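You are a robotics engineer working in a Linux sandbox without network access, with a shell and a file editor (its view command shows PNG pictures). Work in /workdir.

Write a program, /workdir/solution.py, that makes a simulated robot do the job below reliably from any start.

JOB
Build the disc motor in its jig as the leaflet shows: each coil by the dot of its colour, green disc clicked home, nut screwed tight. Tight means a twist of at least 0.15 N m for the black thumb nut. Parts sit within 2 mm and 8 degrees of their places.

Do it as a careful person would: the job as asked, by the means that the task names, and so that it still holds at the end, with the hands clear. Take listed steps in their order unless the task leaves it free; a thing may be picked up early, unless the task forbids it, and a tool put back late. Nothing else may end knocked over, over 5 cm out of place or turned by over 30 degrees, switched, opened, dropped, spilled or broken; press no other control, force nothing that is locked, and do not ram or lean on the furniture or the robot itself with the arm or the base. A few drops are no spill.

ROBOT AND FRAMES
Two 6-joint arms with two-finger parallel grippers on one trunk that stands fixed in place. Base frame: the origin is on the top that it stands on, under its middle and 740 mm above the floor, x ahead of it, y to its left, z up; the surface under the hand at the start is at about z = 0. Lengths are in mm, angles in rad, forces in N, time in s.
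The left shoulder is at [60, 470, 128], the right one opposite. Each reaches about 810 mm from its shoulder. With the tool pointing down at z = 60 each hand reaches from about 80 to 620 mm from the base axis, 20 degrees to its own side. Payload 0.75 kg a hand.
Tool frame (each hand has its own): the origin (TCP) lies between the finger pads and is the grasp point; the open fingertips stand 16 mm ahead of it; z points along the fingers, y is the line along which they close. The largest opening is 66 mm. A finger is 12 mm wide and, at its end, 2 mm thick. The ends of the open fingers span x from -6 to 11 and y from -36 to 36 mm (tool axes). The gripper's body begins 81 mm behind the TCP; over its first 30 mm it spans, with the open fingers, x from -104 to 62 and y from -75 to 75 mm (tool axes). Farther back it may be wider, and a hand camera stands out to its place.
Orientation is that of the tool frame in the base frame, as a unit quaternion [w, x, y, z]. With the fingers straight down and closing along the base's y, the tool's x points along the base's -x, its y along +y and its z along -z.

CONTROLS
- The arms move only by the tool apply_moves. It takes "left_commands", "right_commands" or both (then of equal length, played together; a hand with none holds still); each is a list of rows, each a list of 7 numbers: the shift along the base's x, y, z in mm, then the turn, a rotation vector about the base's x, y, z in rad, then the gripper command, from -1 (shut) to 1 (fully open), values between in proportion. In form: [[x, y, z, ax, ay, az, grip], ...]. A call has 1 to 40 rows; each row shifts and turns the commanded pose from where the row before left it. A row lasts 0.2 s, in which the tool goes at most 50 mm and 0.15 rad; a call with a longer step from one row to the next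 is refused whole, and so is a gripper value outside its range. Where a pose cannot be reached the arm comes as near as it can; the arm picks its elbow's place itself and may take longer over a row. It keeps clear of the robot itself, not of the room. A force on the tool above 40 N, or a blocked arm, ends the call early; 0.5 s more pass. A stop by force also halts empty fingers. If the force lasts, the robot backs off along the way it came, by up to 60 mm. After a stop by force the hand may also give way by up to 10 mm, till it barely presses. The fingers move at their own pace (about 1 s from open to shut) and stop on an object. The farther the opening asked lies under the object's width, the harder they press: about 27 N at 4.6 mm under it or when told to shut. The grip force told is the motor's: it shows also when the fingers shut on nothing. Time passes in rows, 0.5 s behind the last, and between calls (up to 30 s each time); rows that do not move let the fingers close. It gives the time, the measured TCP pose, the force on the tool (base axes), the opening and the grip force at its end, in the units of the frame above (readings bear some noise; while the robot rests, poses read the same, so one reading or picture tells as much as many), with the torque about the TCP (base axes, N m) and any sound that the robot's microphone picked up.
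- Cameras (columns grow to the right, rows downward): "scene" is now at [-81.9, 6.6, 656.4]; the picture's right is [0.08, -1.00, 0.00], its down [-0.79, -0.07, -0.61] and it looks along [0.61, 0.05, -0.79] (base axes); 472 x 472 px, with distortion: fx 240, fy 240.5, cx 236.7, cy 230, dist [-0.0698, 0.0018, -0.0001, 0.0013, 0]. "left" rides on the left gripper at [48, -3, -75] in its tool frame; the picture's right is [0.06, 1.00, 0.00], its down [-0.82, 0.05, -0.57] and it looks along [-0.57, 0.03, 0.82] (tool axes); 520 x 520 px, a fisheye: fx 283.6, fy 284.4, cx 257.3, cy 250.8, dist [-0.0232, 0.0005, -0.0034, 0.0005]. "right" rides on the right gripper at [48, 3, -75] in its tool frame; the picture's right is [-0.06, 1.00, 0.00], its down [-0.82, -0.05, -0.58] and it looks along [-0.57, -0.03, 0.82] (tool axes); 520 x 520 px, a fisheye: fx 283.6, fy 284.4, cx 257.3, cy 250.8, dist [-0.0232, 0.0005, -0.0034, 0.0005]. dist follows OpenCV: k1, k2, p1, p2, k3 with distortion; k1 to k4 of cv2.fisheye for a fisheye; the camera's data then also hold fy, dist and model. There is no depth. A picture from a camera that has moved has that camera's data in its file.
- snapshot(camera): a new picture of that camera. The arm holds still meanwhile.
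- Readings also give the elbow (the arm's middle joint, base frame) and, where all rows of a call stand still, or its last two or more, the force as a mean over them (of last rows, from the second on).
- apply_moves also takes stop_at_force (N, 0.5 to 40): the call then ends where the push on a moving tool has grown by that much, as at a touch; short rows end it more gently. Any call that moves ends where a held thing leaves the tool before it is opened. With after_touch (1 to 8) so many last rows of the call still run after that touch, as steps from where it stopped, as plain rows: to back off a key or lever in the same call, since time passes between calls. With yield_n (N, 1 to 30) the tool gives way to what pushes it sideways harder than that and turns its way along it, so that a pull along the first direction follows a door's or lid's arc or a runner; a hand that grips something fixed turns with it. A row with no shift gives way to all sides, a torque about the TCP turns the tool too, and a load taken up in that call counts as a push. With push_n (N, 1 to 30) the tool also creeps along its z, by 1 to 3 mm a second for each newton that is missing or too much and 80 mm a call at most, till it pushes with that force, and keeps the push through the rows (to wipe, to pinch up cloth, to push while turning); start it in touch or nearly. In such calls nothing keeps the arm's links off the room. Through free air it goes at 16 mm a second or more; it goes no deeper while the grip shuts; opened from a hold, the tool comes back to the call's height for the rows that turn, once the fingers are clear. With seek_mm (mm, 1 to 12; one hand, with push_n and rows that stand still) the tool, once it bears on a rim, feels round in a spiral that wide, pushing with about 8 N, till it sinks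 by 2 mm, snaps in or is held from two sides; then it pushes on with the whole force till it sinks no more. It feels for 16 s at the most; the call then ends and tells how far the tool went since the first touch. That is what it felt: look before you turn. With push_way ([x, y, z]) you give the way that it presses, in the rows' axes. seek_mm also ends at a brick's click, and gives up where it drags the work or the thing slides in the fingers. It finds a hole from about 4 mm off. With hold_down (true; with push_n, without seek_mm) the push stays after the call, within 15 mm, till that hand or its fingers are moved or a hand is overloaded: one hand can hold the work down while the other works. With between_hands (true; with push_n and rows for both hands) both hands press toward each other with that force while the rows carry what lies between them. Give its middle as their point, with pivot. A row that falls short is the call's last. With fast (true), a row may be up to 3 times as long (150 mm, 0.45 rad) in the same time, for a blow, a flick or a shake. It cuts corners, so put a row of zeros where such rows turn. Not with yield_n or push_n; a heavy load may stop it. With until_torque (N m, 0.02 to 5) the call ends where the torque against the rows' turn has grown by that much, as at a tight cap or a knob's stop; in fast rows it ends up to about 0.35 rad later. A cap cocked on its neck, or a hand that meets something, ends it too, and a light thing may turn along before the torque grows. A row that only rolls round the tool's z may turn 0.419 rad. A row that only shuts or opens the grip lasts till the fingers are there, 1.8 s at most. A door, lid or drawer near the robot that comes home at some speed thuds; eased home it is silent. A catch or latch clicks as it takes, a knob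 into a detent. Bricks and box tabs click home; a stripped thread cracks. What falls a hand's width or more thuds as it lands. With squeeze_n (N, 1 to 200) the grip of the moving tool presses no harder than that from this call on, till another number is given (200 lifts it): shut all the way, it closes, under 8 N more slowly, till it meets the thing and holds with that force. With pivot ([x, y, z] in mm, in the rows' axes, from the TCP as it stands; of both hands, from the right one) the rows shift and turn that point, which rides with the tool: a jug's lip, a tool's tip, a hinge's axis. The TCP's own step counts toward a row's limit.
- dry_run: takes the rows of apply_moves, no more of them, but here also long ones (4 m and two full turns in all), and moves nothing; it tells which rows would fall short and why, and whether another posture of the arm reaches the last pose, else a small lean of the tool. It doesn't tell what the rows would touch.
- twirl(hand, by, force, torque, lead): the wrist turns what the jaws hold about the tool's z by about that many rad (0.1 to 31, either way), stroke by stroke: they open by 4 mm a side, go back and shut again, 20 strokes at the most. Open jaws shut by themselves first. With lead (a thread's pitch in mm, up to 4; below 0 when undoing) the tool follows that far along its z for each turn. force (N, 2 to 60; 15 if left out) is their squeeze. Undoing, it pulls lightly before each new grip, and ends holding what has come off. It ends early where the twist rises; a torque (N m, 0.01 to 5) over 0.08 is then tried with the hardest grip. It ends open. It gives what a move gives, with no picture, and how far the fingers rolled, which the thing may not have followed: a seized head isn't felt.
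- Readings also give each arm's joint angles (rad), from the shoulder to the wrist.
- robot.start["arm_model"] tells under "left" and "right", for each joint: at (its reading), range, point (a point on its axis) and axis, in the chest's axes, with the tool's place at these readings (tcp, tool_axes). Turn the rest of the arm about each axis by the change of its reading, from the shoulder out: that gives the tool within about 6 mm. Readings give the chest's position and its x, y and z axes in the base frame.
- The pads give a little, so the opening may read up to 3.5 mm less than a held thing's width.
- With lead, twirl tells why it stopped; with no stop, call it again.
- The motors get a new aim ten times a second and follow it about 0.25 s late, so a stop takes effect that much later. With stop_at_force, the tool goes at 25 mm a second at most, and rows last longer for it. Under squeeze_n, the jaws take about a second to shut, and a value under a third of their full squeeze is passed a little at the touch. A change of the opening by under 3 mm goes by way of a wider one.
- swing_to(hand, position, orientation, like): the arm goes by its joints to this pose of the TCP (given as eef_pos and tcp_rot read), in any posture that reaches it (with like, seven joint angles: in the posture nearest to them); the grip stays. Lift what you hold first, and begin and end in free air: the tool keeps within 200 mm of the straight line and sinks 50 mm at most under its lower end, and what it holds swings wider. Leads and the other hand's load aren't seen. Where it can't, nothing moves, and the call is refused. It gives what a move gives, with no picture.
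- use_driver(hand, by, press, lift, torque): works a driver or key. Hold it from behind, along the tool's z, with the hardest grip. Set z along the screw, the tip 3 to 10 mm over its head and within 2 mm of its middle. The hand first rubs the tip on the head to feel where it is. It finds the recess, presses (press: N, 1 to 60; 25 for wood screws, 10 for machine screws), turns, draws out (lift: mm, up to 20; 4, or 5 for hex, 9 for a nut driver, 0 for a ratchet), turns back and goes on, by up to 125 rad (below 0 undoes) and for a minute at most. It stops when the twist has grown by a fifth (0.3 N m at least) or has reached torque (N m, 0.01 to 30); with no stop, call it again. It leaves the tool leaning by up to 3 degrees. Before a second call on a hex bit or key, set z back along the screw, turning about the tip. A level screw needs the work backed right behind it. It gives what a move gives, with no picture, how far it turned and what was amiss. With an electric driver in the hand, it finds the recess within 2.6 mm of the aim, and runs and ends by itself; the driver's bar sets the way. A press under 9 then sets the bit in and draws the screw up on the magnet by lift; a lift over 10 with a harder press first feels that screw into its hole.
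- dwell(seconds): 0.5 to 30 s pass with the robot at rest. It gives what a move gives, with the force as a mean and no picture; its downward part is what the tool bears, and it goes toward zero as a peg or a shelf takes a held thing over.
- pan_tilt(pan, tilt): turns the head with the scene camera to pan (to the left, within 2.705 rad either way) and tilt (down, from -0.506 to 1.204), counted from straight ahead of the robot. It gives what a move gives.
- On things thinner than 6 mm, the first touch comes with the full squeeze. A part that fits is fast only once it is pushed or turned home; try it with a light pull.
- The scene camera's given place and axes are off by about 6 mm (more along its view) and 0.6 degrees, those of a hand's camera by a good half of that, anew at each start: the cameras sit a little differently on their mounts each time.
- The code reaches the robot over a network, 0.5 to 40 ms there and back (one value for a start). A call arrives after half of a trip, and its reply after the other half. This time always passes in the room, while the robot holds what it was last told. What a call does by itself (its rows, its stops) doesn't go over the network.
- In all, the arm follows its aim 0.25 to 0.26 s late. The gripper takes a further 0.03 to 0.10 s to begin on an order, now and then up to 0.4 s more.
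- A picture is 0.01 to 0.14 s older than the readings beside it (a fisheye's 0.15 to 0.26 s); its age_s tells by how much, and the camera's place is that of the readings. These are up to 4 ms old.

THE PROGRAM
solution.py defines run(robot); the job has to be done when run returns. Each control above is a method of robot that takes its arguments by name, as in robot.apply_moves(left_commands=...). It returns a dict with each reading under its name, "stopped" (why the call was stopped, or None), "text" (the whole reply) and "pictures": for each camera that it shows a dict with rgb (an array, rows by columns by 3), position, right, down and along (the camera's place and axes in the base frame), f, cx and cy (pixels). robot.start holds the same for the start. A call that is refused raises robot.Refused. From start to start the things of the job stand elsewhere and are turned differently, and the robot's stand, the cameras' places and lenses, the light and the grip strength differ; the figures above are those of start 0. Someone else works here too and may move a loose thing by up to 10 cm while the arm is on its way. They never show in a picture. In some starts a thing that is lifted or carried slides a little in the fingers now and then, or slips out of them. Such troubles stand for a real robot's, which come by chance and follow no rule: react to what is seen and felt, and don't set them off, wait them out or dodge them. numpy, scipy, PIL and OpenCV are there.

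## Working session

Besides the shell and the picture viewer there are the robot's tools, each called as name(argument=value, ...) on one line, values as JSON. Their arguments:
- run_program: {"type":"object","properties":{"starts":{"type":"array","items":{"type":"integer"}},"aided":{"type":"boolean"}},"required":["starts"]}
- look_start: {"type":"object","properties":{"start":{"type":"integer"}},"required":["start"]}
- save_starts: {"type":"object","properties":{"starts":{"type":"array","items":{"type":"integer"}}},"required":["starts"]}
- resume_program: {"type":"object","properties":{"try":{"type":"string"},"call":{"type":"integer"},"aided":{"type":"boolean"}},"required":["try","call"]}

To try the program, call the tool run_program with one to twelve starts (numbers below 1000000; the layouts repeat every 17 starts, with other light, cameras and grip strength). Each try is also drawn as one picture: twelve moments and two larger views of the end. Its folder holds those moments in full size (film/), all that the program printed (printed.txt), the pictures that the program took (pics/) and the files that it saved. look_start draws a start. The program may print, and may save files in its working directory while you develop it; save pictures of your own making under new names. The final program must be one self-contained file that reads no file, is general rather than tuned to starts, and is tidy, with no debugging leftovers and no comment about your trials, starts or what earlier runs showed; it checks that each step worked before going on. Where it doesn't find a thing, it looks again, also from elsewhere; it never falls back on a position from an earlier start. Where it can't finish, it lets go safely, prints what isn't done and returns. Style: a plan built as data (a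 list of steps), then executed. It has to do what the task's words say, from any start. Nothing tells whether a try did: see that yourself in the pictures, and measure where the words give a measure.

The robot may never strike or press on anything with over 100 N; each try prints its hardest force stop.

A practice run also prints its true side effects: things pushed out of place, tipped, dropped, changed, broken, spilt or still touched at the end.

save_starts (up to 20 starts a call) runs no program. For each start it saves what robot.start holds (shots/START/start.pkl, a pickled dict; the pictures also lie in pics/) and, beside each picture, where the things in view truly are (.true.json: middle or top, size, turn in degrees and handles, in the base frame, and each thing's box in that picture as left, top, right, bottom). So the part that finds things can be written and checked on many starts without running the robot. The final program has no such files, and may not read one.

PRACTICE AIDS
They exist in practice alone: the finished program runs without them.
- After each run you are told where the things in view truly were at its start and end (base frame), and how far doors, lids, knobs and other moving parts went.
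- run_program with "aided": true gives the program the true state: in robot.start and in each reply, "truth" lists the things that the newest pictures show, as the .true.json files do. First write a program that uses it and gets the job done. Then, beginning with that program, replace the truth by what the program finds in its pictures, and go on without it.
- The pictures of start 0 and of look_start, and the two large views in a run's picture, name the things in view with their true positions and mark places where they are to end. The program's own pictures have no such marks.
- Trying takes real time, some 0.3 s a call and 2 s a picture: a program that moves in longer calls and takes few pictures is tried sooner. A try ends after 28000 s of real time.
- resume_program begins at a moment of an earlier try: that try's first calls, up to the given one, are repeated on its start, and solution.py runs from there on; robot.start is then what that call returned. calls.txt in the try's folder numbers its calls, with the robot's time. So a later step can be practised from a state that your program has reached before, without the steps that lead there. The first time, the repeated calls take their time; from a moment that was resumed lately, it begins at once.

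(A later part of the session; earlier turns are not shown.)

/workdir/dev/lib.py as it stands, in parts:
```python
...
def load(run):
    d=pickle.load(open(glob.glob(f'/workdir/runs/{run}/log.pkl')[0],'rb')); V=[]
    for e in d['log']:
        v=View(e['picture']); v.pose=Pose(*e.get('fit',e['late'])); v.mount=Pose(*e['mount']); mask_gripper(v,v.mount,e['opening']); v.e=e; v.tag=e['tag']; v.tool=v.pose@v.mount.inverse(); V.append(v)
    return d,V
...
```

```bash
cd /workdir && cat src/50_motion.py src/60_room.py src/65_search.py
```

```text
# ---------------------------------------------------------------- moving an arm

SIDES = {"left": 1, "right": -1}
SHOULDER = np.array([60.0, 470.0, 128.0])
MOUNTS = {"left": Pose((48, -3, -74.7), turn(np.array([-28.09, -26.44, 83.63]) * DEG)),
          "right": Pose((48, 3, -74.7), turn(np.array([-26.89, -28.52, 90.22]) * DEG))}
FINGERTIPS = Pose((PAD_X, 0, TIP))


class Arm:
    """One arm with its hand camera.

    Friction makes each joint trail its aim by about PLAY, so the aim is kept that far ahead in
    the way the joint is going.  A joint that is set moving stops within about SLIP of its goal.
    """
    PLAY = np.array([5, 13, 8.5, 2.3, 2.3, 5]) / 1000
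    SLIP = np.array([1.5, 3, 4, 0, 0, 0]) / 1000
    STIFFNESS = np.array([100, 230, 250, 70, 100, 30]) * 1000.0
    SAG = np.array([0, 1.5, 3.3, 0, 0, 0]) / 1000

    def __init__(self, robot, side, base):
        self.robot, self.side, self.sign = robot, side, SIDES[side]
        self.shoulder = SHOULDER * [1, self.sign, 1]
        self.calibration = Calibration(base @ Pose(self.shoulder))
        self.mount = MOUNTS[side]
        self.heard_snap = False
        self.read(robot.start)
        self.aim, self.grip = self.q, FULL_OPENING

    def read(self, reply):
        """Takes in a reply; the joint angles and the tool's pose refine each other."""
        q = np.delete(reply[self.side + "_joint angles"], 2) * [-self.sign, 1, 1, -self.sign, 1, -self.sign]
        told = Pose(reply[self.side + "_eef_pos"] - self.shoulder,
                    Rotation.from_quat(np.roll(reply[self.side + "_tcp_rot"], -1)).as_matrix())
        weights = np.array(3 * [0.006] + 3 * [0.6])
        slopes = jacobian(q) * weights[:, None]
        self.q = q + np.linalg.solve(slopes.T @ slopes + np.eye(6), slopes.T @ (weights * told.minus(forward(q))))
        self.opening = reply[self.side + "_opening"]
        self.heard_snap |= "snap" in str(reply.get("heard"))
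        self.reply = reply

    @property
    def tool(self):
        return self.calibration.tool(self.q)

    @property
    def root(self):
        return self.calibration.shoulder.p

    def joints(self, tool):
        return self.calibration.joints(tool)

    def picture(self):
        view = View(self.robot.snapshot(camera=self.side)["pictures"][self.side])
        view.pose = self.tool @ self.mount
        mask_gripper(view, self.mount, self.opening)
        return view

    def send(self, aims, **options):
        """Plays one row for each of these joint aims; tells whether they all ran."""
        poses = [forward(aim - self.SAG * weight_torques(aim)) for aim in [self.aim, *aims]]
        rows = [[*map(float, b.minus(a)), 2 * self.grip / FULL_OPENING - 1] for a, b in zip(poses, poses[1:])]
        for first in range(0, len(rows), 40):
            self.read(self.robot.apply_moves(**{self.side + "_commands": rows[first:first + 40]}, **options))
            if self.reply["stopped"] or "push_n" in options:
                self.aim = self.q
                return False
        self.aim = aims[-1]
        return True

    def rest(self, rows=2):
        self.send(rows * [self.aim])

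    def set_grip(self, opening, **options):
        self.grip = float(np.clip(opening, 0, FULL_OPENING))
        self.send(2 * [self.aim], **options)

    def is_snagged(self):
        """Whether something hangs on the fingers: it then moves in the picture when only they should."""
        before = self.picture()
        self.set_grip(20)
        after = self.picture()
        self.set_grip(FULL_OPENING)
        change = cv2.blur(opponent(after.rgb) - opponent(before.rgb), (7, 7))[..., 1:]
        beyond = ndimage.binary_erosion(before.open * after.open, iterations=25)
        return np.sum(norm(change[beyond] - np.median(change[beyond], 0)) > 0.2) > 300

    def follow(self, waypoints, pace=30, rest=0, free=True):
        """Leads the joints through the waypoints, at up to `pace` mm a row.

        In free air, where the arm comes to rest also tells where its aim truly lies.
        """
        aims, q, lead, run = [], self.q, self.aim - self.q, np.zeros(6)
        for goal in waypoints:
            step = goal - q
            rows = norm((jacobian(q + step / 2) @ step).reshape(2, 3)) / [pace, 0.1]
            way = np.sign(step) * (np.abs(step) > 0.12 * self.PLAY)
            lead = np.where(way, way * np.maximum(way * lead, self.PLAY), lead)
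            run = np.where(run * lead > 0, run, 0) + step
            aims += list(np.linspace(q, goal, int(rows.max()) + 2)[1:] + lead)
            q = goal
        if not self.send(self.within_row_limits(aims) + rest * aims[-1:]):
            raise Setback(f"the {self.side} arm was stopped on its way")
        if free:
            lag = self.aim - self.q
            lag += 0.6 * (np.abs(run) > 0.025) * (np.sign(run) * self.PLAY - lag)
            self.aim = self.q + np.clip(lag, -self.PLAY - 0.008, self.PLAY + 0.008)

    def within_row_limits(self, aims):
        done, pending = [self.aim], aims[::-1]
        while pending:
            step = forward(pending[-1]).minus(forward(done[-1]))
            if norm(step[:3]) < 49 and norm(step[3:]) < 0.148:
                done.append(pending.pop())
            else:
                pending.append((done[-1] + pending[-1]) / 2)
        return done[1:]

    def straight(self, tool, **options):
        """Moves the tool along a straight line."""
        start = self.tool
        step = tool.minus(start)
        shares = np.linspace(0, 1, int(norm(step[:3]) / 15) + 2)[1:]
        path = [self.joints(start.nudged(share * step)) for share in shares]
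        self.follow(np.clip(path, JOINT_LOW, JOINT_HIGH), **options)

    def slopes(self, hold):
        """How `hold`, a frame on the tool, moves with the joints."""
        return np.kron(np.eye(2), self.tool.R @ forward(self.q).R.T) @ jacobian(self.q, hold.p)

    def correction(self, hold, goal, tolerance):
        """The joint step that best brings `hold` to the goal.

        The large joints stay where friction holds them unless moving them gains more than their slip costs.
        """
        error = goal.minus(self.tool @ hold) / tolerance
        slopes = self.slopes(hold) / np.c_[tolerance]
        choices = []
        for large in np.ndindex(2, 2, 2):
            used = slopes * [*large, 1, 1, 1]
            step = np.linalg.lstsq(used, error, rcond=None)[0]
            choices.append((np.sum((error - used @ step) ** 2) + np.sum((used * self.SLIP) ** 2), step))
        return min(choices, key=lambda choice: choice[0])[1]

    def settle(self, hold, goal, tolerance, rounds=8):
        """Corrects in free air till `hold` is near enough to the goal; each round asks a little less."""
        for count in range(rounds):
            if np.all(np.abs(goal.minus(self.tool @ hold)) < tolerance * (1 + 0.15 * count)):
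                return
            self.follow([self.q + 0.8 * self.correction(hold, goal, tolerance)], pace=8)

    def sink(self, hold, depth):
        """Lowers `hold` from the shoulder, so that it pushes straight down on whatever it meets."""
        step = np.linalg.lstsq(self.slopes(hold)[:3] * [0, 1, 0, 1, 1, 0], -depth * UP, rcond=None)[0]
        self.follow([self.q + step], pace=3, free=False)

    def press(self, hold, force):
        """Bears down with about this force (N) on what `hold` rests on; no force leaves the arm slack."""
        aim = self.q - force * self.slopes(hold)[2] / self.STIFFNESS
        self.send(self.within_row_limits(list(np.linspace(self.aim, aim, 4)[1:])))

    def seek(self, reach):
        """Feels round in a spiral, bearing down, till what is held sinks in."""
        self.send(2 * [self.aim], push_n=6, seek_mm=reach, push_way=[0, 0, -1])

    def twirl(self, **options):
        self.read(self.robot.twirl(hand=self.side, **options))
        self.aim, self.grip = self.q, self.opening
# ---------------------------------------------------------------- what stands where

LEAFLET_FOOT = 166.0
LEAFLET_NORMAL = unit((-2.1, 0, 1))
GRIPPER_BODY = np.array([(x, y, z) for z in (-81, -125) for x in (-40, 10, 62) for y in (-75, -25, 25, 75)]
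                        + [(x, y, z) for z in (-95, -165) for x in (-110, -75) for y in (-35, 0, 35)]
                        + [(x, y, -200) for x in (-35, 35) for y in (-35, 35)], float)


def leaning(direction, lean):
    """Tool axes: the camera looks toward `direction`, and the fingers point that way by `lean`."""
    return rot_z(direction) @ rot_y(-lean) @ DOWN


def gripper_skin(opening):
    levels = TIP - np.array([0, 4, 9, 15, 22, 30, 40, 52, 66, 82])
    return np.vstack([finger_points(opening, levels).reshape(-1, 3), GRIPPER_BODY])


@dataclass(eq=False)
class Part:
    """A part as it was last seen; the merit tells how well it matched the picture."""
    kind: Kind
    pose: Pose
    merit: float = 0.0
    examined: bool = False
    mounted: bool = False

    @property
    def middle(self):
        return self.pose.outer(self.kind.middle)

    @property
    def blocker(self):
        return self.pose, self.kind.outline.cylinders

    def columns(self):
        """Upright cylinders (x, y, radius, top) that enclose it."""
        slant = norm(self.pose.axis[:2])
        for radius, bottom, top in self.kind.outline.cylinders:
            x, y, z = self.pose.outer((bottom + top) / 2 * UP)
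            half = (top - bottom) / 2
            yield x, y, np.hypot(radius, slant * half), z + radius * slant + half * abs(self.pose.axis[2])


def gap(aside, above):
    """The signed distance from a column, given those from its flank and from its top."""
    return np.hypot(np.maximum(aside, 0), np.maximum(above, 0)) + np.minimum(np.maximum(aside, above), 0)


class Clutter:
    """Whatever bulky lies on the table beside the board, taken to be a steep heap of some height."""
    CELL = 5.0
    CORNER = np.array([-450.0, -700.0])
    SLOPE = 2.0
    TOP = 150.0

    def __init__(self, scene):
        points = ground_grid(*(np.arange(low, -low, self.CELL) for low in self.CORNER), 0)
        tint = cv2.blur(opponent(scene.colours(points))[..., 1:], (3, 3))
        beside = np.abs(points[..., 1]) > BOARD_HALF[1] + 20
        table = np.median(tint[~beside & (points[..., 0] < -BOARD_HALF[0])], 0)
        covered = beside & scene.shows(points) & (norm(tint - table) > 0.2)
        self.covered = ndimage.binary_opening(covered, np.ones((9, 9)))
        self.aside = self.CELL * (ndimage.distance_transform_edt(~self.covered)
                                  - ndimage.distance_transform_edt(self.covered))

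    def distance(self, points):
        aside = ndimage.map_coordinates(self.aside, (points[:, :2] - self.CORNER).T / self.CELL, order=1, mode="nearest")
        return np.maximum((points[:, 2] + self.SLOPE * aside) / np.hypot(1, self.SLOPE), points[:, 2] - self.TOP)


class Obstacles:
    """The fixed things, the clutter and the given parts."""

    def __init__(self, clutter, parts):
        columns = [(0, 0, radius, top + 1) for radius, _, top in SHAFT]
        columns += [(*on_ring(POST_RING, angle, 5), POST_TOP) for _, angle in POSTS]
        self.columns = np.array(columns + [column for part in parts for column in part.columns()])
        self.clutter = clutter

    def distance(self, points):
        z = points[:, 2]
        aside = norm(points[:, None, :2] - self.columns[:, :2]) - self.columns[:, 2]
        return np.min([gap(aside, z[:, None] - self.columns[:, 3]).min(1), z, self.clutter.distance(points),
                       gap(outside_box(points, BOARD_HALF), z - BOARD_TOP),
                       gap(outside_box(points, JIG_HALF), z - PLATE_TOP),
                       (points - (LEAFLET_FOOT, 0, 0)) @ LEAFLET_NORMAL], 0)
# ---------------------------------------------------------------- searching a picture for parts

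LIKELY = 0.45
SURE = 0.63


def resting_ways(kind, spot, perches):
    """Lists of ways a part may lie near this spot, the likelier first; each way is its axes and its lowest level."""
    around = spot + circle(kind.radius + 8, 0, 16)[:, :3]
    floor = floor_height(around)
    levels = {*floor, *perches}
    rolls = [rot_z(roll) for roll in evenly(12 if kind.keyed else 1) / 2]
    flips = (0, np.pi) if kind.small and not kind.reversible else (0,)

    def ways(directions, tilts, every=1, heights=levels):
        return [(rot_z(direction) @ rot_y(tilt * DEG + flip) @ roll, level) for flip in flips
                for direction in directions for tilt in tilts for roll in rolls[::every] for level in heights]

    flat = ways([0], [0])
    upright = len(flat) // (2 if kind.keyed else 1)
    yield flat[:upright]
    others = flat[upright:] + ways(evenly(10 * kind.small) / 2, [90], 3)
    if np.ptp(floor):
        downhill = heading((floor.mean() - floor) @ around)
        others += ways([downhill - wrap(downhill, np.pi / 2)], (28, 40, 52, 64) if kind.small else (8, 13), 1,
                       [floor.min()])
    yield others
    if max(levels) > BOARD_TOP:
        yield ways(evenly(12), (20, 45, 68) if kind.small else (10, 22), 3)


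class Search:
    """Finds parts in one view: by their paint where to look, and by their outline what lies there and how."""
    RANGE = 320.0
    CELL = 2.5

    def __init__(self, view, obstacles, blockers=((Pose(), SHAFT),)):
        self.view, self.obstacles, self.blockers = view, obstacles, list(blockers)
        self.ground = ground_grid(np.arange(-330, 180, self.CELL), np.arange(-420, 420, self.CELL), 0)
        self.ground[..., 2] = floor_height(self.ground) + 8
        self.pixels = view.project(self.ground)
        self.wanted = view.shows(self.ground)
        self.colours = opponent(view.smooth, 3)
        board = self.wanted & (floor_height(self.ground) == BOARD_TOP)
        if board.any():
            self.colours -= np.median(sample(self.colours, self.pixels[board]), 0)
        self.wanted &= norm(self.ground - view.pose.p) < min(self.RANGE, 1.9 * (view.pose.p[2] - BOARD_TOP))
        self.wanted[self.wanted] = obstacles.clutter.distance(self.ground[self.wanted]) > 0

    def leave_out_fittings(self):
        self.wanted &= (outside_box(self.ground, JIG_HALF) > 4) & (outside_box(self.ground - LABEL, LABEL_HALF) > 6)

    def leave_out(self, part):
        ground, eye = part.pose.inner(self.ground[self.wanted]), part.pose.inner(self.view.pose.p)
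        self.wanted[self.wanted] = covered_share(1.2 * ground - 0.2 * eye, eye, part.kind.outline.cylinders, 5) == 0
        self.blockers.append(part.blocker)

    def spots(self, kind):
        """Wanted places that show more of the kind's paint than their surroundings do."""
        paint = sample(kind.paint.match(self.colours) * self.view.open, self.pixels)
        near, wide = (cv2.GaussianBlur(paint, (0, 0), size * kind.radius / self.CELL) for size in (0.55, 1.5))
        density = near - 0.8 * wide
        while (density * self.wanted).max() > (0.05 if kind.keyed else 0.13):
            spot = self.ground.reshape(-1, 3)[(density * self.wanted).argmax()]
            density[norm(self.ground - spot) < 1.5 * kind.radius] = 0
            yield spot

    def paint_overlap(self, kind, pose):
        """How well the paint that is seen covers the paint that a part in this pose would show, from 0 to 1."""
        eye = pose.inner(self.view.pose.p)
        sight = unit(kind.middle - eye)
        aside = unit(np.cross(sight, (0.1, 0.2, 1)))
        window = shift_grid(aside, np.cross(sight, aside), kind.radius + 8, kind.radius / 11)
        behind = 2 * (kind.middle + window[norm(window) < kind.radius + 8]) - eye
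        share = covered_share(behind, eye, kind.outline.cylinders, 0)
        hits = behind + np.where(share > 0, share, 0.5)[:, None] * (eye - behind)
        shown = unhidden(self.view, pose.outer(hits), self.blockers)
        expected = shown & (share > 0) & kind.paint.covers(*hits.T)
        seen = shown * kind.paint.match(sample(self.colours, self.view.project(pose.outer(hits))))
        return (seen * expected).sum() / (np.maximum(seen, expected).sum() + 1)

    def confirm(self, kind, pose):
        """The part that lies within a few millimetres of this pose, with the merit of its edges alone."""
        _, guess = best_shift(kind.outline, pose, self.view, shift_grid(*np.eye(3)[:2], 7, 0.7), self.blockers)
        fit = fit_lying(kind, guess, self.view, self.blockers)
        return Part(kind, fit.pose, (edge_agreement(kind.outline, fit.pose, self.view, self.blockers) + fit.support) / 2)

    def judge(self, kind, guess):
        fit = fit_lying(kind, guess, self.view, self.blockers)
        edges = (edge_agreement(kind.outline, fit.pose, self.view, self.blockers) + fit.support) / 2
        paint = min(1, 0.45 + 0.85 * self.paint_overlap(kind, fit.pose))
        in_sight = min(1, 0.15 + np.mean(self.view.shows(fit.pose.outer(kind.skin))),
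                       0.4 + fit.count / len(kind.outline.seen_from(fit.pose.inner(self.view.pose.p))))
        unusual = fit.pose.tilt > 110 * DEG if kind.keyed else abs(fit.pose.axis[2]) < 0.3
        return Part(kind, fit.pose, edges * paint * in_sight ** 2 * (0.87 if unusual else 1))

    def identify(self, kind, spot):
        """The likeliest part of this kind in the line of sight to the spot."""
        def in_line(height):
            return eye + (spot - eye) * (height - eye[2]) / (spot - eye)[2]

        eye, found = self.view.pose.p, []
        shifts = shift_grid(*np.eye(3)[:2], 6 + 0.4 * kind.radius, norm(spot - eye) / 180)
        perches = [round(top) for x, y, radius, top in self.obstacles.columns
                   if radius > 14 and norm(in_line(top + 5)[:2] - (x, y)) < radius + 5]
        for ways in resting_ways(kind, spot, perches):
            guesses = []
            for axes, level in ways:
                middle = in_line(level - ((kind.skin - kind.middle) @ axes[2]).min())
                pose = Pose(middle - axes @ kind.middle, axes)
                guesses.append(best_shift(kind.outline, pose, self.view, shifts, self.blockers))
            guesses.sort(key=lambda guess: -guess[0])
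            guesses = sorted(guesses[:15], key=lambda guess: -guess[0] - 0.5 * self.paint_overlap(kind, guess[1]))
            found += [self.judge(kind, pose) for _, pose in guesses[:4]]
            if max(part.merit for part in found) > SURE:
                break
        return max(found, key=lambda part: part.merit)

    def parts(self, kinds):
        """The likely parts of these kinds."""
        for kind in kinds:
            for spot in self.spots(kind):
                part = self.identify(kind, spot)
                if part.merit > (SURE if kind.small else LIKELY):
                    self.leave_out(part)
                if part.merit > LIKELY:
                    yield part
```

```bash
cd /workdir && cat src/70_plan.py src/80_bench.py
```

```text
# ---------------------------------------------------------------- choosing grasps

PEGS = np.array([(x, y) for x in (-70, 0, 70) for y in (120, 180, 245)] + [(-72, -165), (72, -165)], float)
LEANS = np.array([0, 12, 24, 34, -12, -24, -34]) * DEG
TURNING_LEANS = np.array([54, 48, 42, -42]) * DEG
REGRASP_COST = 5.0
TIP_HALF = 4.6


@dataclass
class Goal:
    """Where a part is to be let go: its pose, the turns about the upright that are as good, and the way in."""
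    pose: Pose
    spins: np.ndarray
    approach: float
    final: bool = False
    square: bool = False


@dataclass
class Move:
    """One carry: the arm, the part's pose in the tool frame, the fingers' opening before, and the target."""
    cost: float
    arm: Arm = None
    hold: Pose = None
    opening: float = 0.0
    target: Pose = None
    final: bool = False


def cheapest(moves):
    return min(moves, key=lambda move: move.cost, default=Move(np.inf))


def grasp(kind, pose, axes, ground):
    """The tool's pose with these axes, its fingers as deep round the part as the ground allows."""
    low, high = kind.grip_levels
    middle = pose.outer((low + high) / 2 * UP)
    across, along = ground.axis @ axes[:, 0], -ground.axis @ axes[:, 2]
    depth = min((ground.inner(middle)[2] - TIP_HALF * abs(across)) / along, (high - low) / 2 + 0.5)
    return Pose(middle + depth * axes[:, 2], axes) @ Pose((0 if kind is NUT else -PAD_X, 0, -TIP))


class Planner:
    """Finds the cheapest next carry on a part's way to its goal."""

    def __init__(self, arms, obstacles, kind):
        self.arms, self.obstacles, self.kind = arms, obstacles, kind
        self.skins = {gap: gripper_skin(self.kind.grip_width + 2 * gap) for gap in (7, 4.5, 2.5)}
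        self.wanted = np.minimum(2.5 + 0.15 * (TIP - self.skins[7][:, 2]), 14)

    def strain(self, arm, tool, rise):
        """The cost of the arm's postures at this pose and that far above it."""
        cost = 0.0
        for pose in (tool.raised(rise), tool):
            q = arm.calibration.joints(pose, exact=False)
            margin = np.minimum(q - JOINT_LOW, JOINT_HIGH - q)
            if margin.min() < 0.03:
                return np.inf
            cost += np.sum(np.maximum(1 - margin / [0.2, 0.2, 0.6, 0.5, 0.3, 0.5], 0) ** 2 * [1, 1, 3, 1, 1, 1])
        return cost + 0.05 * q[5] ** 2 + 0.2 * q[3] ** 2

    def crowding(self, tool, gap):
        """The cost of the gripper's nearness to other things; the ground under the fingertips is no such thing."""
        points = tool.outer(self.skins[gap])
        points[:, 2] += 1.5
        room = self.obstacles.distance(points)
        wanted = np.minimum(self.wanted, points[:, 2] - points[:, 2].min() + 1.0)
        return 8 * np.maximum(1 - room / wanted, 0).max() ** 2 if room.min() > 0 else np.inf

    def grasps(self, pose):
        """Tool poses that take the part as it lies, each with a key that tells how it is then held."""
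        kind = self.kind
        if pose.tilt < 25 * DEG:
            ground = pose @ Pose(kind.grip_levels[0] * UP)
            for direction in evenly(4 if kind.keyed else 24):
                for lean in np.r_[LEANS, TURNING_LEANS[1:3]]:
                    yield (direction * kind.keyed, lean), grasp(kind, pose, pose.R @ leaning(direction, lean), ground)
            return
        ground = Pose(pose.outer(kind.skin)[:, 2].min() * UP)
        if pose.tilt > 155 * DEG:
            directions = heading(pose.R[:, 0]) + evenly(4 if kind.keyed else 24)
        else:
            directions = heading(pose.axis) + evenly(2)
        for direction in directions:
            for lean in np.r_[LEANS, TURNING_LEANS]:
                key = direction * (kind.keyed or len(directions) == 2), lean
                yield key, grasp(kind, pose, leaning(direction, lean), ground)

    def picks(self, pose):
        """For each way of holding the part, the cheapest way to take it so."""
        best = {}
        for key, tool in self.grasps(pose):
            crowding, gap = min((self.crowding(tool, gap) + 0.1 * (7 - gap) ** 2, gap) for gap in self.skins)
            for arm in self.arms if crowding < np.inf else ():
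                cost = crowding + 0.6 * self.strain(arm, tool, 35) + 2 * key[1] ** 2
                if cost < best.get((arm, key), Move(np.inf)).cost:
                    best[arm, key] = Move(cost, arm, tool.inverse() @ pose, self.kind.grip_width + 2 * gap)
        return sorted(best.values(), key=lambda move: move.cost)

    def carries(self, picks, goal, sequel=lambda target: 0.0, limit=np.inf):
        """The cheapest carry to the goal; `sequel` tells what it costs to go on from a target."""
        best = Move(limit)
        for pick in picks:
            slant = np.pi - pick.hold.tilt
            askew = abs(wrap(heading(pick.hold.R[1]), np.pi / 2)) * self.kind.keyed
            if goal.final and (slant > (3 if goal.square else 38) * DEG or askew > 12 * DEG):
                continue
            for spin in goal.spins:
                target = Pose(goal.pose.p, rot_z(spin) @ goal.pose.R)
                tool = target @ pick.hold.inverse()
                cost = pick.cost + 3 * goal.final * slant ** 2
                for more in (lambda: self.strain(pick.arm, tool, goal.approach), lambda: self.crowding(tool, 2.5),
                             lambda: sequel(target)):
                    cost += more() if cost < best.cost else 0
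                if cost < best.cost:
                    best = Move(cost, pick.arm, pick.hold, pick.opening, target, goal.final)
        return best if best.arm else Move(np.inf)

    def free_spots(self, near, count=3):
        """Level places with room for the part, well within both arms' reach."""
        spots = ground_grid(np.arange(-220, 121, 10), np.arange(-250, 251, 10), 0).reshape(-1, 3)
        spots[:, 2] = floor_height(spots)
        columns = self.obstacles.columns
        room = np.min([(norm(spots[:, None, :2] - columns[:, :2]) - columns[:, 2]).min(1),
                       norm(spots[:, None, :2] - PEGS).min(1) - 8, outside_box(spots, JIG_HALF),
                       np.abs(outside_box(spots, BOARD_HALF))], 0) - self.kind.radius
        cost = np.where(room > 8, (np.maximum(30 - room, 0) / 12) ** 2, np.inf) + norm(spots - near) / 250
        cost += sum((np.maximum(norm((spots - arm.root)[:, :2]) - 470, 0) / 70) ** 2 for arm in self.arms)
        cost[spots[:, 0] < self.arms[0].root[0] + 90] = np.inf
        while count and cost.min() < np.inf:
            spot = spots[cost.argmin()]
            cost[norm(spots - spot) < 60] = np.inf
            count -= 1
            yield spot

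    def by_way_of_upright(self, picks, spot, goal, limit):
        known = {}

        def sequel(target):
            key = round(heading(target.R[:, 0]) / DEG) % 180 * self.kind.keyed
            if key not in known:
                known[key] = REGRASP_COST + self.carries(self.picks(target), goal).cost
            return known[key]

        return self.carries(picks, Goal(Pose(spot), evenly(24), 25), sequel, limit)

    def by_way_of_flank(self, pick, spot, limit):
        def sequel(target):
            return 2 * REGRASP_COST + self.carries(self.picks(target), Goal(Pose(spot), evenly(8), 25)).cost

        axes = rot_y(np.pi / 2) @ rot_z(np.pi / 2 - heading(pick.hold.R[1]))
        return self.carries([pick], Goal(Pose(spot + self.kind.radius * UP, axes), evenly(12), 25), sequel, limit)

    def next_move(self, pose, goal, held=None):
        """Straight to the goal if that is easy enough; else to a place where the part can be taken anew."""
        picks = [held] if held else self.picks(pose)
        best = self.carries(picks, goal)
        for spot in self.free_spots(pose.p):
            if best.cost > REGRASP_COST + 1:
                best = cheapest([best, self.by_way_of_upright(picks, spot, goal, best.cost)])
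        for spot in self.free_spots(pose.p, 2):
            for pick in picks:
                if best.cost > 3 * REGRASP_COST:
                    best = cheapest([best, self.by_way_of_flank(pick, spot, best.cost)])
        return best
# ---------------------------------------------------------------- looking round

NEAR_STATIONS = [np.array([x, y, BOARD_TOP]) for y in (-190, -40, 110, 255) for x in (-110, 90)]
FAR_STATIONS = [np.array([x, y, BOARD_TOP]) for y in (-280, -120, 30, 180, 320) for x in (-220, -10, 140)]


class Bench:
    """The two arms, and what is known of the things before them."""

    def __init__(self, robot):
        self.robot = robot
        self.parts = []
        self.arms = []
        self.clutter = None
        self.lost_at = {}

    def set_up(self):
        scene = View(self.robot.start["pictures"]["scene"])
        board, _ = match_stator(scene, (350, 0), 200, 3, np.arange(-12, 12.1, 3) * DEG)
        scene.pose = board.inverse() @ scene.pose
        self.clutter = Clutter(scene)
        arms = [Arm(self.robot, side, board.inverse()) for side in SIDES]
        self.arms = [arm for arm in arms if not arm.is_snagged()]
        for arm in self.arms:
            self.calibrate(arm)
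        for station in NEAR_STATIONS:
            self.look_over(station, 220)

    def obstacles(self, without=None):
        return Obstacles(self.clutter, [part for part in self.parts if part is not without])

    def blockers(self, without=None):
        return [(Pose(), SHAFT)] + [part.blocker for part in self.parts if part is not without]

    def calibrate(self, arm):
        for count, (swing, distance) in enumerate(((0, 200), (-35, 165), (35, 165))):
            view = self.look_at(arm, PLATE_TOP * UP, distance, swing * DEG)
            guess = Pose()
            if not count:
                view.pose, view.open[:] = arm.mount, 1
                arm.mount = find_fingers([view], FULL_OPENING).pose.inverse() @ arm.mount
                view = arm.picture()
                guess, _ = match_stator(view, (0, 0), 45, 1.5, np.arange(-9, 9.1, 1.5) * DEG)
            self.sight_stator(arm, view, guess)

    def sight_stator(self, arm, view, guess=Pose(), blockers=()):
        """Fits the stator to the view, and learns from that where the hand is."""
        fit = fit_outline(STATOR, guess, [view], stiffness(3 * [4] + 3 * [0.03]), (5, 4, 3, 2, 1.2, 1.2), blockers)
        if fit.count < 80 or fit.support < 0.5:
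            return False
        tool = fit.pose.inverse() @ arm.tool
        lever = np.eye(6)
        lever[:3, 3:] = np.cross(np.eye(3), tool.p).T
        covariance = 4 * np.linalg.inv(fit.information + stiffness(3 * [10] + 3 * [0.1]))
        arm.calibration.learn(arm.q, tool, lever @ covariance @ lever.T)
        view.pose = tool @ arm.mount
        return True

    def park(self, arm):
        place = Pose(arm.root + (240, -40 * arm.sign, 130), DOWN)
        if norm(arm.tool.p - place.p) > 40:
            self.travel(arm, place)

    def make_way(self, arm):
        for other in self.arms:
            if other is not arm:
                self.park(other)

    def travel(self, arm, tool, load=np.zeros((0, 3)), without=None, **options):
        """Up, across and down, no higher than the things in between ask."""
        obstacles = self.obstacles(without)
        skin = np.vstack([gripper_skin(max(arm.opening, arm.grip)), load])
        start = arm.tool
        for height in min(start.p[2], tool.p[2]) + np.arange(0, 200, 12):
            ends = [np.clip(arm.joints(end.raised(max(height - end.p[2], 0))), JOINT_LOW, JOINT_HIGH)
                    for end in (start, tool)]
            count = int(norm(ends[1] - ends[0]) / 0.03) + 2
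            if all(obstacles.distance(arm.calibration.tool(q).outer(skin)).min() > 10 for q in np.linspace(*ends, count)):
                break
        rise = [start.raised(z - start.p[2]) for z in np.arange(start.p[2] + 20, height - 5, 20)]
        fall = [tool.raised(z - tool.p[2]) for z in np.arange(tool.p[2], height - 5, 20)[::-1]]
        path = [*map(arm.joints, rise), *ends, *map(arm.joints, fall)]
        arm.follow(np.clip(path, JOINT_LOW, JOINT_HIGH), **options)

    def viewpoint(self, arm, target, distance, swing, pitch=35 * DEG):
        """A tool pose from which the camera sees the target, as nearly as may be from this side."""
        obstacles, skin = self.obstacles(), gripper_skin(FULL_OPENING)
        changes = sorted(np.ndindex(13, 6, 4), key=lambda c: abs(c[0] - 6) + 1.1 * c[1] + 2.5 * c[2])
        for aside, lower, farther in changes:
            direction = heading(target - arm.root) + swing + (aside - 6) * 15 * DEG
            axes = leaning(direction, pitch + (6 * lower - 30) * DEG)
            eye = target - distance * (1 + 0.25 * farther) * (axes @ (-0.5, 0, 0.866))
            tool = Pose(eye - axes @ arm.mount.p, axes)
            if in_range(arm.joints(tool)) and obstacles.distance(tool.outer(skin)).min() > 16:
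                return tool
        return None

    def look_at(self, arm, target, distance, swing=0.0):
        tool = self.viewpoint(arm, target, distance, swing)
        if tool is None:
            raise Setback(f"the {arm.side} hand cannot get a view")
        self.make_way(arm)
        arm.grip = FULL_OPENING
        self.travel(arm, tool, rest=2)
        return arm.picture()

    def look_over(self, target, distance, swing=0.0, sought=None):
        """Looks at a place with the nearer arm that can, and takes note of the parts in view."""
        for arm in sorted(self.arms, key=lambda arm: norm(arm.root - target)):
            if self.viewpoint(arm, target, distance, swing):
                self.take_note(self.look_at(arm, target, distance, swing), sought)
                return

    def take_note(self, view, sought=None):
        """Adds what the view shows; a sought kind is also looked for on the jig and on the large parts."""
        search = Search(view, self.obstacles())
        if not sought:
            search.leave_out_fittings()
        for part in self.parts:
            if part.merit > SURE and (part.kind.small or not sought):
                search.leave_out(part)
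        for part in search.parts([kind for kind in KINDS if self.still_loose(kind) and sought in (None, kind)]):
            rivals = [other for other in self.parts if other.kind.small == part.kind.small
                      and norm(other.middle - part.middle) < (8 if other.mounted else 1.3 * part.kind.radius)]
            if all(other.merit < part.merit for other in rivals):
                self.parts = [other for other in self.parts if other not in rivals] + [part]
                self.note('seen', part.kind.name, part.middle, part.pose.tilt / DEG, part.merit)

    def still_loose(self, kind):
        return sum(step.kind is kind for step in PLAN) - sum(part.kind is kind and part.mounted for part in self.parts)

    def candidates(self, kind):
        loose = [part for part in self.parts if part.kind is kind and not part.mounted]
        return sorted(loose, key=lambda part: -part.merit)[:self.still_loose(kind)]

    def lose(self, part, place):
        self.parts = [other for other in self.parts if other is not part]
        self.lost_at[part.kind] = np.array([*place[:2], floor_height(place) + 8])

    def examine(self, part):
        """Looks closely, from two sides, at a part that is doubtful or lies awkwardly, and finds it anew."""
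        self.lose(part, part.middle)
        for swing in (-35, 35):
            self.look_over(part.middle, 120 + part.kind.radius, swing * DEG, part.kind)
        for other in self.parts:
            other.examined |= other.kind is part.kind and norm(other.middle - part.middle) < 30

    def find(self, kind):
        """The loose parts of this kind; if none is known, looks where it went astray and then everywhere."""
        last = self.lost_at.get(kind, PLATE_TOP * UP)
        looks = [(last, 190, 0), (last, 190, 45 * DEG)]
        for stations, swing in ((NEAR_STATIONS, -20 * DEG), (FAR_STATIONS, 20 * DEG)):
            looks += [(station, 210, swing) for station in sorted(stations, key=lambda station: norm(station - last))]
        for _ in range(len(looks) + 8):
            parts = self.candidates(kind)
            trusted = [part for part in parts if part.examined or part.merit > SURE and part.pose.tilt < 20 * DEG]
            if trusted:
                return trusted
            if parts:
                self.examine(parts[0])
            elif looks:
                self.look_over(*looks.pop(0), kind)
        raise Setback(f"no loose {kind.name} is to be seen")
```

```bash
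cd /workdir && cat src/90_fit.py dev/log.py dev/resume.py dev/lib.py dev/build.py
```

```text
# ---------------------------------------------------------------- mounting a part

ROUGHLY = np.array([1.2, 1.2, 4, 0.025, 0.025, 0.03])
CLOSELY = np.array([0.7, 0.7, 2.5, 0.02, 0.02, 0.025])
FINELY = np.array([0.4, 0.4, 2.2, 0.014, 0.014, 0.016])
CARRIES_PER_STEP = 10
NUT_TORQUE = 0.25


class Mounting:
    """The work on one step of the plan."""

    def __init__(self, bench, step):
        self.bench, self.step, self.kind = bench, step, step.kind
        self.goal = Goal(step.seat, evenly(2 if step.kind.keyed else 24), step.entry + 12, True, step.kind is NUT)
        self.arm = self.part = self.hold = None

    def carry_out(self):
        trouble = Setback("it could not be brought into a good grip")
        for _ in range(CARRIES_PER_STEP):
            try:
                if self.carry():
                    return
            except Setback as setback:
                self.bench.note('SETBACK', str(setback))
                trouble = setback
                self.recover()
        raise trouble

    def carry(self):
        """Moves the part once: onto its seat if it can be held for that, else to a better place."""
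        moves = [(self.planner(part).next_move(part.pose, self.goal), part) for part in self.bench.find(self.kind)]
        move, self.part = min(moves, key=lambda pair: pair[0].cost)
        if not move.arm:
            self.bench.lose(self.part, self.part.middle)
            raise Setback("there is no way to take it as it lies")
        self.arm = move.arm
        self.bench.note('==', self.kind.name, move.arm.side, move.cost, 'slant', 180 - move.hold.tilt / DEG, move.final, move.target.p)
        self.take(move)
        move = self.planner(self.part).next_move(self.part.pose, self.goal, Move(0, self.arm, self.hold))
        if not move.arm:
            raise Setback("there is no way to go on with it as it is held")
        if not move.final:
            self.set_down(move.target)
            return False
        self.thread_on(move.target)
        {"rest": self.rest, "click": self.click, "screw": self.screw}[self.step.fastening]()
        self.check_seat(move.target)
        return True

    def planner(self, part):
        return Planner(self.bench.arms, self.bench.obstacles(part), self.kind)

    @property
    def held(self):
        return self.arm.tool @ self.hold

    def check_grip(self):
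        if abs(self.arm.opening + 2.5 - self.kind.grip_width) > 6:
            raise Setback("it is not between the fingers")

    def recover(self):
        """Empties the hand and lifts it clear; a part that is still held goes back where it came from."""
        arm = self.arm
        if self.hold and arm.opening > 5:
            try:
                self.set_down(self.part.pose)
                return
            except Setback:
                pass
        if self.hold:
            self.bench.lose(self.part, arm.tool.p)
            self.let_go(30)

    def take(self, move):
        """Grips the part and lifts it a little."""
        bench, arm, kind, part = self.bench, self.arm, self.kind, self.part
        hover = np.ptp(part.pose.outer(kind.skin)[:, 2]) + 16 if kind.small else np.ptp(kind.grip_levels) + 18
        bench.make_way(arm)
        arm.grip = move.opening
        bench.travel(arm, part.pose.raised(hover) @ move.hold.inverse(), rest=2)
        view = arm.picture()
        seen = Search(view, bench.obstacles(part), bench.blockers(part)).confirm(kind, part.pose)
        bench.note('hover', seen.pose.minus(part.pose), seen.merit, view=view, kind=kind, hold=arm.tool.inverse() @ seen.pose)
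        if seen.merit < 0.3:
            bench.lose(part, part.middle)
            raise Setback("it is no longer where it was seen")
        part.pose = seen.pose
        arm.settle(move.hold, part.pose.raised(hover - 8), ROUGHLY)
        arm.straight(part.pose.raised(5) @ move.hold.inverse(), pace=6)
        arm.settle(move.hold, part.pose.raised(5), CLOSELY)
        for _ in range(2):
            short = (arm.tool @ move.hold).p[2] - part.pose.p[2]
            if short > -0.5:
                arm.sink(move.hold, short + 2)
        bench.note('at part', (arm.tool @ move.hold).minus(part.pose))
        self.hold = arm.tool.inverse() @ part.pose
        arm.set_grip(0)
        self.check_grip()
        arm.straight(arm.tool.raised(22), pace=10, rest=1)
        self.inspect()

    def inspect(self):
        """Sees how the part sits in the fingers."""
        self.check_grip()
        view = self.arm.picture()
        fit = refit_held(self.kind, self.arm.tool, self.hold, view)
        self.bench.note('held', (self.arm.tool.inverse() @ fit.pose).minus(self.hold), fit.support, self.arm.opening, view=view, kind=self.kind, hold=self.arm.tool.inverse() @ fit.pose)
        if fit.support > 0.3:
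            self.hold = self.arm.tool.inverse() @ fit.pose
        return view

    def bring(self, target):
        self.bench.travel(self.arm, target @ self.hold.inverse(), self.hold.outer(self.kind.skin), self.part, rest=2)
        return self.inspect()

    def let_go(self, rise):
        arm, self.hold = self.arm, None
        arm.press(FINGERTIPS, 0)
        arm.set_grip(arm.opening + 9)
        arm.straight(arm.tool.raised(rise), pace=12, rest=2)

    def set_down(self, target):
        arm, part = self.arm, self.part
        self.bring(target.raised(18))
        arm.straight(target.raised(6) @ self.hold.inverse(), pace=8)
        arm.settle(self.hold, target.raised(6), ROUGHLY)
        arm.sink(self.hold, self.held.p[2] - target.p[2] + 3)
        self.bench.note('down', self.held.minus(target))
        part.pose, part.examined = Pose((*self.held.p[:2], target.p[2]), target.R), True
        self.let_go(35)

    def thread_on(self, seat):
        """Slides the held part over its post or the shaft, down to its seat."""
        bench, arm, entry = self.bench, self.arm, self.step.entry
        for _ in range(4):
            view = self.bring(seat.raised(entry + 12))
            bench.sight_stator(arm, view, blockers=bench.blockers(self.part)[1:] + [Part(self.kind, self.held).blocker])
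            arm.straight(seat.raised(entry + 5) @ self.hold.inverse(), pace=6)
            arm.settle(self.hold, seat.raised(entry + 5), FINELY)
            bench.note('settled', self.held.minus(seat))
            if self.slide_down(seat):
                return
            arm.straight(arm.tool.raised(self.step.mouth + 10 - self.held.p[2]), pace=6)
        raise Setback("it does not go down to its seat")

    def slide_down(self, seat):
        """Goes down stage by stage, and feels round for the way on wherever the part bears too early."""
        def height():
            self.bench.note('   at', self.held.minus(seat))
            return self.held.p[2] - seat.p[2]

        arm, level, seeks = self.arm, self.step.entry, 2
        arm.sink(self.hold, height() - level + 6)
        while (now := height()) > (5 if self.kind is NUT else 3):
            if now < level - 2.5:
                if now > 11:
                    arm.straight(seat.raised(max(now - 12, 5)) @ self.hold.inverse(), pace=5, free=False)
                else:
                    arm.sink(self.hold, now + 2)
            elif seeks:
                seeks -= 1
                arm.seek(3)
                self.bench.note('SEEK', extra(arm.reply))
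                self.check_grip()
            else:
                return False
            level = now
        arm.press(self.hold, 6)
        self.inspect()
        return height() < (7 if self.kind is NUT else 5)

    def rest(self):
        self.let_go(30)

    def click(self):
        for force in (10, 16, 24):
            self.arm.press(self.hold, force)
            self.bench.note('click', force, self.arm.heard_snap, self.held.p)
            if self.arm.heard_snap:
                self.let_go(30)
                return
        raise Setback("it does not click home")

    def screw(self):
        for _ in range(4):
            self.arm.twirl(by=30, force=20, torque=NUT_TORQUE, lead=1)
            self.bench.note('twirl', extra(self.arm.reply), self.held.p, self.arm.reply[self.arm.side + '_moment'], self.arm.opening)
            break
        self.let_go(30)

    def check_seat(self, seat):
        bench, part = self.bench, self.part
        view = self.arm.picture()
        seen = Search(view, bench.obstacles(part), bench.blockers(part)).confirm(self.kind, seat)
        bench.note('check', seen.pose.minus(seat), seen.merit, view=view, kind=self.kind, hold=self.arm.tool.inverse() @ seen.pose)
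        part.pose, part.merit, part.mounted = seat, 1.0, True


def run(robot):
    bench, pending = Bench(robot), list(PLAN)
    try:
        bench.set_up()
        while pending:
            Mounting(bench, pending[0]).carry_out()
            pending.pop(0)
        print("The motor is built and its nut is tight.")
    except Setback as setback:
        print(f"Stopped at the {pending[0].kind.name}: {setback}.")
        print("Not done:", ", ".join(step.kind.name for step in pending))
    for arm in bench.arms:
        bench.park(arm)
import pickle, traceback
np.set_printoptions(precision=1, suppress=True, linewidth=200)
LOG = []; NOTES = open('notes.txt', 'w')
TAG = ['']
TRUTH = {}
def D6(e): return e * [1, 1, 1, 57.3, 57.3, 57.3]
_picture = Arm.picture
class Tap:
    def __init__(s, robot):
        s._r = robot; s.start = robot.start; s.Refused = robot.Refused; s.n = 0; s.last = None
    def __getattr__(s, name):
        def call(**k):
            s.n += 1; s.last = getattr(s._r, name)(**k); return s.last
        return call
def picture(self):
    v = _picture(self); r = self.robot.last
    v.entry = dict(side=self.side, picture=r['pictures'][self.side], q=self.q.copy(), pose=(v.pose.p, v.pose.R), opening=self.opening, tag=TAG[0],
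                    mount=(self.mount.p, self.mount.R), truth=r.get('truth'), call=self.robot.n, notes=[])
    LOG.append(v.entry)
    return v
Arm.picture = picture
def save(b):
    for e in LOG:
        e['late'] = e['pose']
        for a in b.arms:
            if a.side == e['side']: P = a.calibration.tool(e['q']) @ a.mount; e['late'] = (P.p, P.R)
    pickle.dump(dict(log=LOG, moves=MOVES, truth=b.robot.start.get('truth'), cal={a.side: a.calibration.values for a in b.arms}), open('log.pkl', 'wb'))
_sight = Bench.sight_stator
def sight(self, arm, view, *a, **k):
    t = arm.tool; ok = _sight(self, arm, view, *a, **k)
    if ok: view.entry['fit'] = (view.pose.p, view.pose.R)
    if VERBOSE: print('  sight', arm.side[0], ok, D6((view.pose @ arm.mount.inverse()).minus(t)), file=NOTES)
    return ok
Bench.sight_stator = sight
VERBOSE = True
MOVES = []
_send = Arm.send
def send(self, aims, **k):
    a0, q0 = self.aim.copy(), self.q.copy(); ok = _send(self, aims, **k); r = self.reply
    MOVES.append(dict(side=self.side, a0=a0, q0=q0, aims=np.array(aims), q=self.q.copy(), k=k, call=self.robot.n, tag=TAG[0], grip=self.grip, opening=self.opening,
                      force=r[self.side + '_wrist_force'], moment=r[self.side + '_moment'], text=r['text'], stopped=r['stopped'], time=r['time'], tool=(self.tool.p, self.tool.R)))
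    return ok
Arm.send = send
def note(self, what, *vals, view=None, kind=None, hold=None):
    if view is not None: view.entry.update(kind=kind.name, hold=(hold.p, hold.R))
    if VERBOSE: print(' ', self.robot.n, what, *[D6(v) if np.shape(v) == (6,) else v if isinstance(v, (str, bool)) else np.round(v, 2) for v in vals], file=NOTES, flush=True)
Bench.note = note
NAMES = {'red motor coil': COILS['red'], 'yellow motor coil': COILS['yellow'], 'blue motor coil': COILS['blue'], 'steel thrust bearing': BEARING,
         'motor rotor': ROTOR, 'brass collar': COLLAR, 'green contact disc': DISC, 'black thumb nut': NUT}
def true_parts(truth, S=None):
    if S is None: S = np.array([t for t in truth if t['name'] == 'motor stator'][0]['centre']) * [1, 1, 0]
    return [Part(NAMES[t['name']], Pose((*(t['centre'] - S)[:2], t['foot_top_z'][0]), rot_z(t['yaw'] * DEG))) for t in truth if t['name'] in NAMES], S
def extra(r): return ' | '.join(l for l in r['text'].split('\n') if not l.startswith(('left_', 'right_', 'chest', 'head', 'time')))

import time as _time
T0 = _time.time(); STATES = {}; BENCH = []
def P2(p): return (p.p, p.R)
def dump(b): return dict(arms=[dict(side=a.side, sh=P2(a.calibration.shoulder), v=a.calibration.values, si=list(a.calibration.sightings), mount=P2(a.mount), aim=a.aim, grip=a.grip) for a in b.arms],
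    parts=[(p.kind.name, P2(p.pose), p.merit, p.examined, p.mounted) for p in b.parts], aside=b.clutter.aside.astype(np.int16))
_co = Mounting.carry_out
def carry_out(self):
    TAG[0] = self.kind.name; self.bench.note('STEP', self.kind.name, round(_time.time() - T0)); _co(self)
Mounting.carry_out = carry_out
_ca = Mounting.carry
def carry(self):
    STATES[self.bench.robot.n] = dump(self.bench); return _ca(self)
Mounting.carry = carry
_init = Bench.__init__
def init(self, robot): _init(self, robot); BENCH.append(self)
Bench.__init__ = init
_run = run
def run(robot):
    try: _run(Tap(robot))
    except Exception: print(traceback.format_exc()[-900:])
    save(BENCH[0]); pickle.dump(STATES, open('states.pkl', 'wb')); NOTES.flush()
    print(round(_time.time() - T0), 's;', '; '.join(l.strip()[:50] for l in open('notes.txt') if 'SETBACK' in l), '; seeks', open('notes.txt').read().count('SEEK'))
"""python dev/resume.py TRY CALL [more dev files]: builds a solution that goes on from the state saved at that call."""
import sys,pickle,zlib,base64,subprocess
S=pickle.load(open(f'/workdir/runs/{sys.argv[1]}/states.pkl','rb'))
if len(sys.argv)<3 or int(sys.argv[2]) not in S: print({k:sum(p[4] for p in s['parts']) for k,s in S.items()}); sys.exit()
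open('/workdir/dev/_resume.py','w').write(f'''import zlib, base64
STATE = pickle.loads(zlib.decompress(base64.b64decode({base64.b64encode(zlib.compress(pickle.dumps(S[int(sys.argv[2])])))!r})))
def _run(robot):
    b = Bench(robot); b.clutter = Clutter.__new__(Clutter); b.clutter.aside = STATE['aside'].astype(float)
    for s in STATE['arms']:
        a = Arm(robot, s['side'], Pose()); c = a.calibration; c.shoulder, c.values, c.sightings = Pose(*s['sh']), s['v'], s['si']; a.mount, a.aim, a.grip = Pose(*s['mount']), s['aim'], s['grip']; b.arms.append(a)
    b.parts = [Part([k for k in KINDS if k.name == n][0], Pose(*p), *r) for n, p, *r in STATE['parts']]
    for step in PLAN[sum(p.mounted for p in b.parts):][:STEPS]: Mounting(b, step).carry_out()
STEPS = 11
_tap = Tap.__init__
def tap(s, robot):
    _tap(s, robot)
    if 'left_eef_pos' not in s.start: s.start = dict(s.start, **robot.dwell(seconds=0.5))
Tap.__init__ = tap
''')
subprocess.run(['python','/workdir/dev/build.py','log.py','_resume.py']+sys.argv[3:])
import glob,pickle,json,sys,time
for _f in sorted(glob.glob('/workdir/src/[0-9]*.py')): exec(compile(open(_f).read(),_f,'exec'))
np.set_printoptions(precision=2, suppress=True, linewidth=200)
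def tile(ims,cols,out='/workdir/pics/m1.png'):
    h=max(m.shape[0] for m in ims); w=max(m.shape[1] for m in ims)
    W=np.zeros((h*((len(ims)+cols-1)//cols),w*cols,3),np.uint8)
    for i,m in enumerate(ims):
        if m.ndim==2: m=np.repeat(m[...,None],3,2)
        W[i//cols*h:i//cols*h+m.shape[0],i%cols*w:i%cols*w+m.shape[1]]=np.clip(m,0,255)
    cv2.imwrite(out,W[...,::-1])
def crop(view,centre,half=50,size=250,pts=(),text='',gamma=0.8):
    c=view.project(centre) if len(centre)==3 else np.array(centre,float); k=size/(2*half)
    M=np.array([[-k,0,size/2+k*c[0]],[0,-k,size/2+k*c[1]]])
    m=cv2.warpAffine((255*(view.rgb/255)**gamma).astype(np.uint8),M,(size,size),flags=cv2.INTER_CUBIC)
    for P,col in zip(pts,[(255,0,255),(0,255,0),(0,255,255)]):
        for u in view.project(P)@M[:,:2].T+M[:,2]:
            if abs(u).max()<2000: cv2.circle(m,(int(u[0]*16),int(u[1]*16)),9,col,-1,cv2.LINE_AA,4)
    for i,t in enumerate(text.split('\n')): cv2.putText(m,t,(2,11+12*i),0,0.38,(255,255,0),1,cv2.LINE_AA)
    return m
def load(run):
    d=pickle.load(open(glob.glob(f'/workdir/runs/{run}/log.pkl')[0],'rb')); V=[]
    for e in d['log']:
        v=View(e['picture']); v.pose=Pose(*e.get('fit',e['late'])); v.mount=Pose(*e['mount']); mask_gripper(v,v.mount,e['opening']); v.e=e; v.tag=e['tag']; v.tool=v.pose@v.mount.inverse(); V.append(v)
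    return d,V
def D6(e): return e*[1,1,1,57.3,57.3,57.3]
NAMES = {'red motor coil': COILS['red'], 'yellow motor coil': COILS['yellow'], 'blue motor coil': COILS['blue'], 'steel thrust bearing': BEARING,
         'motor rotor': ROTOR, 'brass collar': COLLAR, 'green contact disc': DISC, 'black thumb nut': NUT}
def truths(d,v):
    S=np.array([t for t in d['truth'] if t['name']=='motor stator'][0]['centre'])*[1,1,0]
    return [dict(t,c=t['centre']-S,kind=NAMES[t['name']]) for t in v.e['truth'] if t['name'] in NAMES]
def clutter_of(s):
    st=pickle.load(open(f'/workdir/shots/{int(s)%17}/start.pkl','rb')); v=View(st['pictures']['scene'])
    board,_=match_stator(v,(350,0),200,3,np.arange(-12,12.1,3)*DEG); v.pose=board.inverse()@v.pose; return Clutter(v)
ORDER=[DISC,ROTOR,COLLAR,*COILS.values(),BEARING,NUT]
import glob,sys
parts=[open(f).read().rstrip('\n') for f in sorted(glob.glob('/workdir/src/[0-9]*.py'))]
parts+=[open('/workdir/dev/'+f).read().rstrip('\n') for f in sys.argv[1:]]
src='\n\n\n'.join(parts)+'\n'
compile(src,'solution.py','exec')
open('/workdir/solution.py','w').write(src); print(len(src.split('\n')),'lines')
```

```bash
cd /workdir && ls runs/023_start20 && cat runs/023_start20/calls.txt | cut -c1-200 && cat runs/023_start20/notes.txt && python -c "
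import pickle,numpy as np
np.set_printoptions(precision=3,suppress=True,linewidth=200)
d=pickle.load(open('runs/023_start20/log.pkl','rb'))
m=d['moves'][-1]
print(m['stopped']); print(m['text']); print(m['q0'],m['q']); print(m['aims'])
"
```

```text
calls.txt
film
film.png
log.pkl
notes.txt
pics
printed.txt
solution.py
states.pkl
1 0.2 s snapshot
2 1.8 s apply_moves
3 1.8 s snapshot
4 3.4 s apply_moves
5 3.5 s snapshot
6 5.0 s apply_moves
7 5.0 s snapshot
8 6.6 s apply_moves
9 10.2 s apply_moves
10 10.2 s snapshot
11 10.5 s snapshot
12 12.9 s apply_moves
13 17.3 s apply_moves
  sight l True [-7.4  9.7 -2.1  0.4 -0.5 -6.8]
None
time: 17.3
left_eef_pos: [296.2, 422.3, 268.1]
left_tcp_rot: [0.006, -0.061, 0.998, 0.003]
left_wrist_force: [1.6, 0.1, 1.4]
left_moment: [-0.03, -0.05, -0.02]
left_opening: 66.1
left_grasp_force: 0.1
left_joint angles: [0.206, -0.387, 0.0, 1.827, -0.009, 1.695, 0.326]
left_elbow: [3.0, 482.0, 427.9]
right_eef_pos: [346.6, -155.4, 219.1]
right_tcp_rot: [-0.013, 0.025, 0.999, -0.045]
right_wrist_force: [-1.6, -2.7, -1.9]
right_moment: [0.0, -0.03, -0.01]
right_opening: 66.1
right_grasp_force: 0.1
right_joint angles: [0.85, 0.291, 0.0, 1.215, -0.038, 1.721, 0.895]
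right_elbow: [153.9, -361.9, 398.0]
left joints allow a turn about the tool's z of: [3.316, -2.618]
chest position: [0.1, -0.2, 128.1]
chest axes: [[1.0, 0.0, 0.0], [0.0, 1.0, 0.0], [0.0, 0.0, 1.0]]
head pan, tilt: [-0.279, 1.096]
stops so far: 1
[-1.009  0.773  0.822 -0.024  1.484  0.459] [-0.206 -0.387  1.826  0.009  1.694 -0.326]
[[-1.009  0.773  0.822 -0.024  1.484  0.459]
 [-0.959  0.696  0.888 -0.02   1.497  0.41 ]
 [-0.915  0.631  0.945 -0.019  1.507  0.367]
 [-0.87   0.567  1.002 -0.018  1.517  0.323]
 [-0.826  0.503  1.059 -0.017  1.528  0.28 ]
 [-0.781  0.439  1.116 -0.015  1.538  0.236]
 [-0.737  0.375  1.173 -0.014  1.549  0.193]
 [-0.692  0.311  1.231 -0.013  1.559  0.149]
 [-0.648  0.247  1.288 -0.012  1.569  0.105]
 [-0.603  0.183  1.345 -0.01   1.58   0.062]
 [-0.559  0.119  1.402 -0.009  1.59   0.018]
 [-0.514  0.055  1.459 -0.008  1.601 -0.025]
 [-0.469 -0.009  1.517 -0.007  1.611 -0.069]
 [-0.425 -0.074  1.574 -0.005  1.621 -0.112]
 [-0.38  -0.138  1.631 -0.004  1.632 -0.156]
 [-0.336 -0.202  1.688 -0.003  1.642 -0.2  ]
 [-0.291 -0.266  1.745 -0.002  1.653 -0.243]
 [-0.247 -0.33   1.802 -0.     1.663 -0.287]
 [-0.202 -0.394  1.86   0.001  1.673 -0.33 ]]
```

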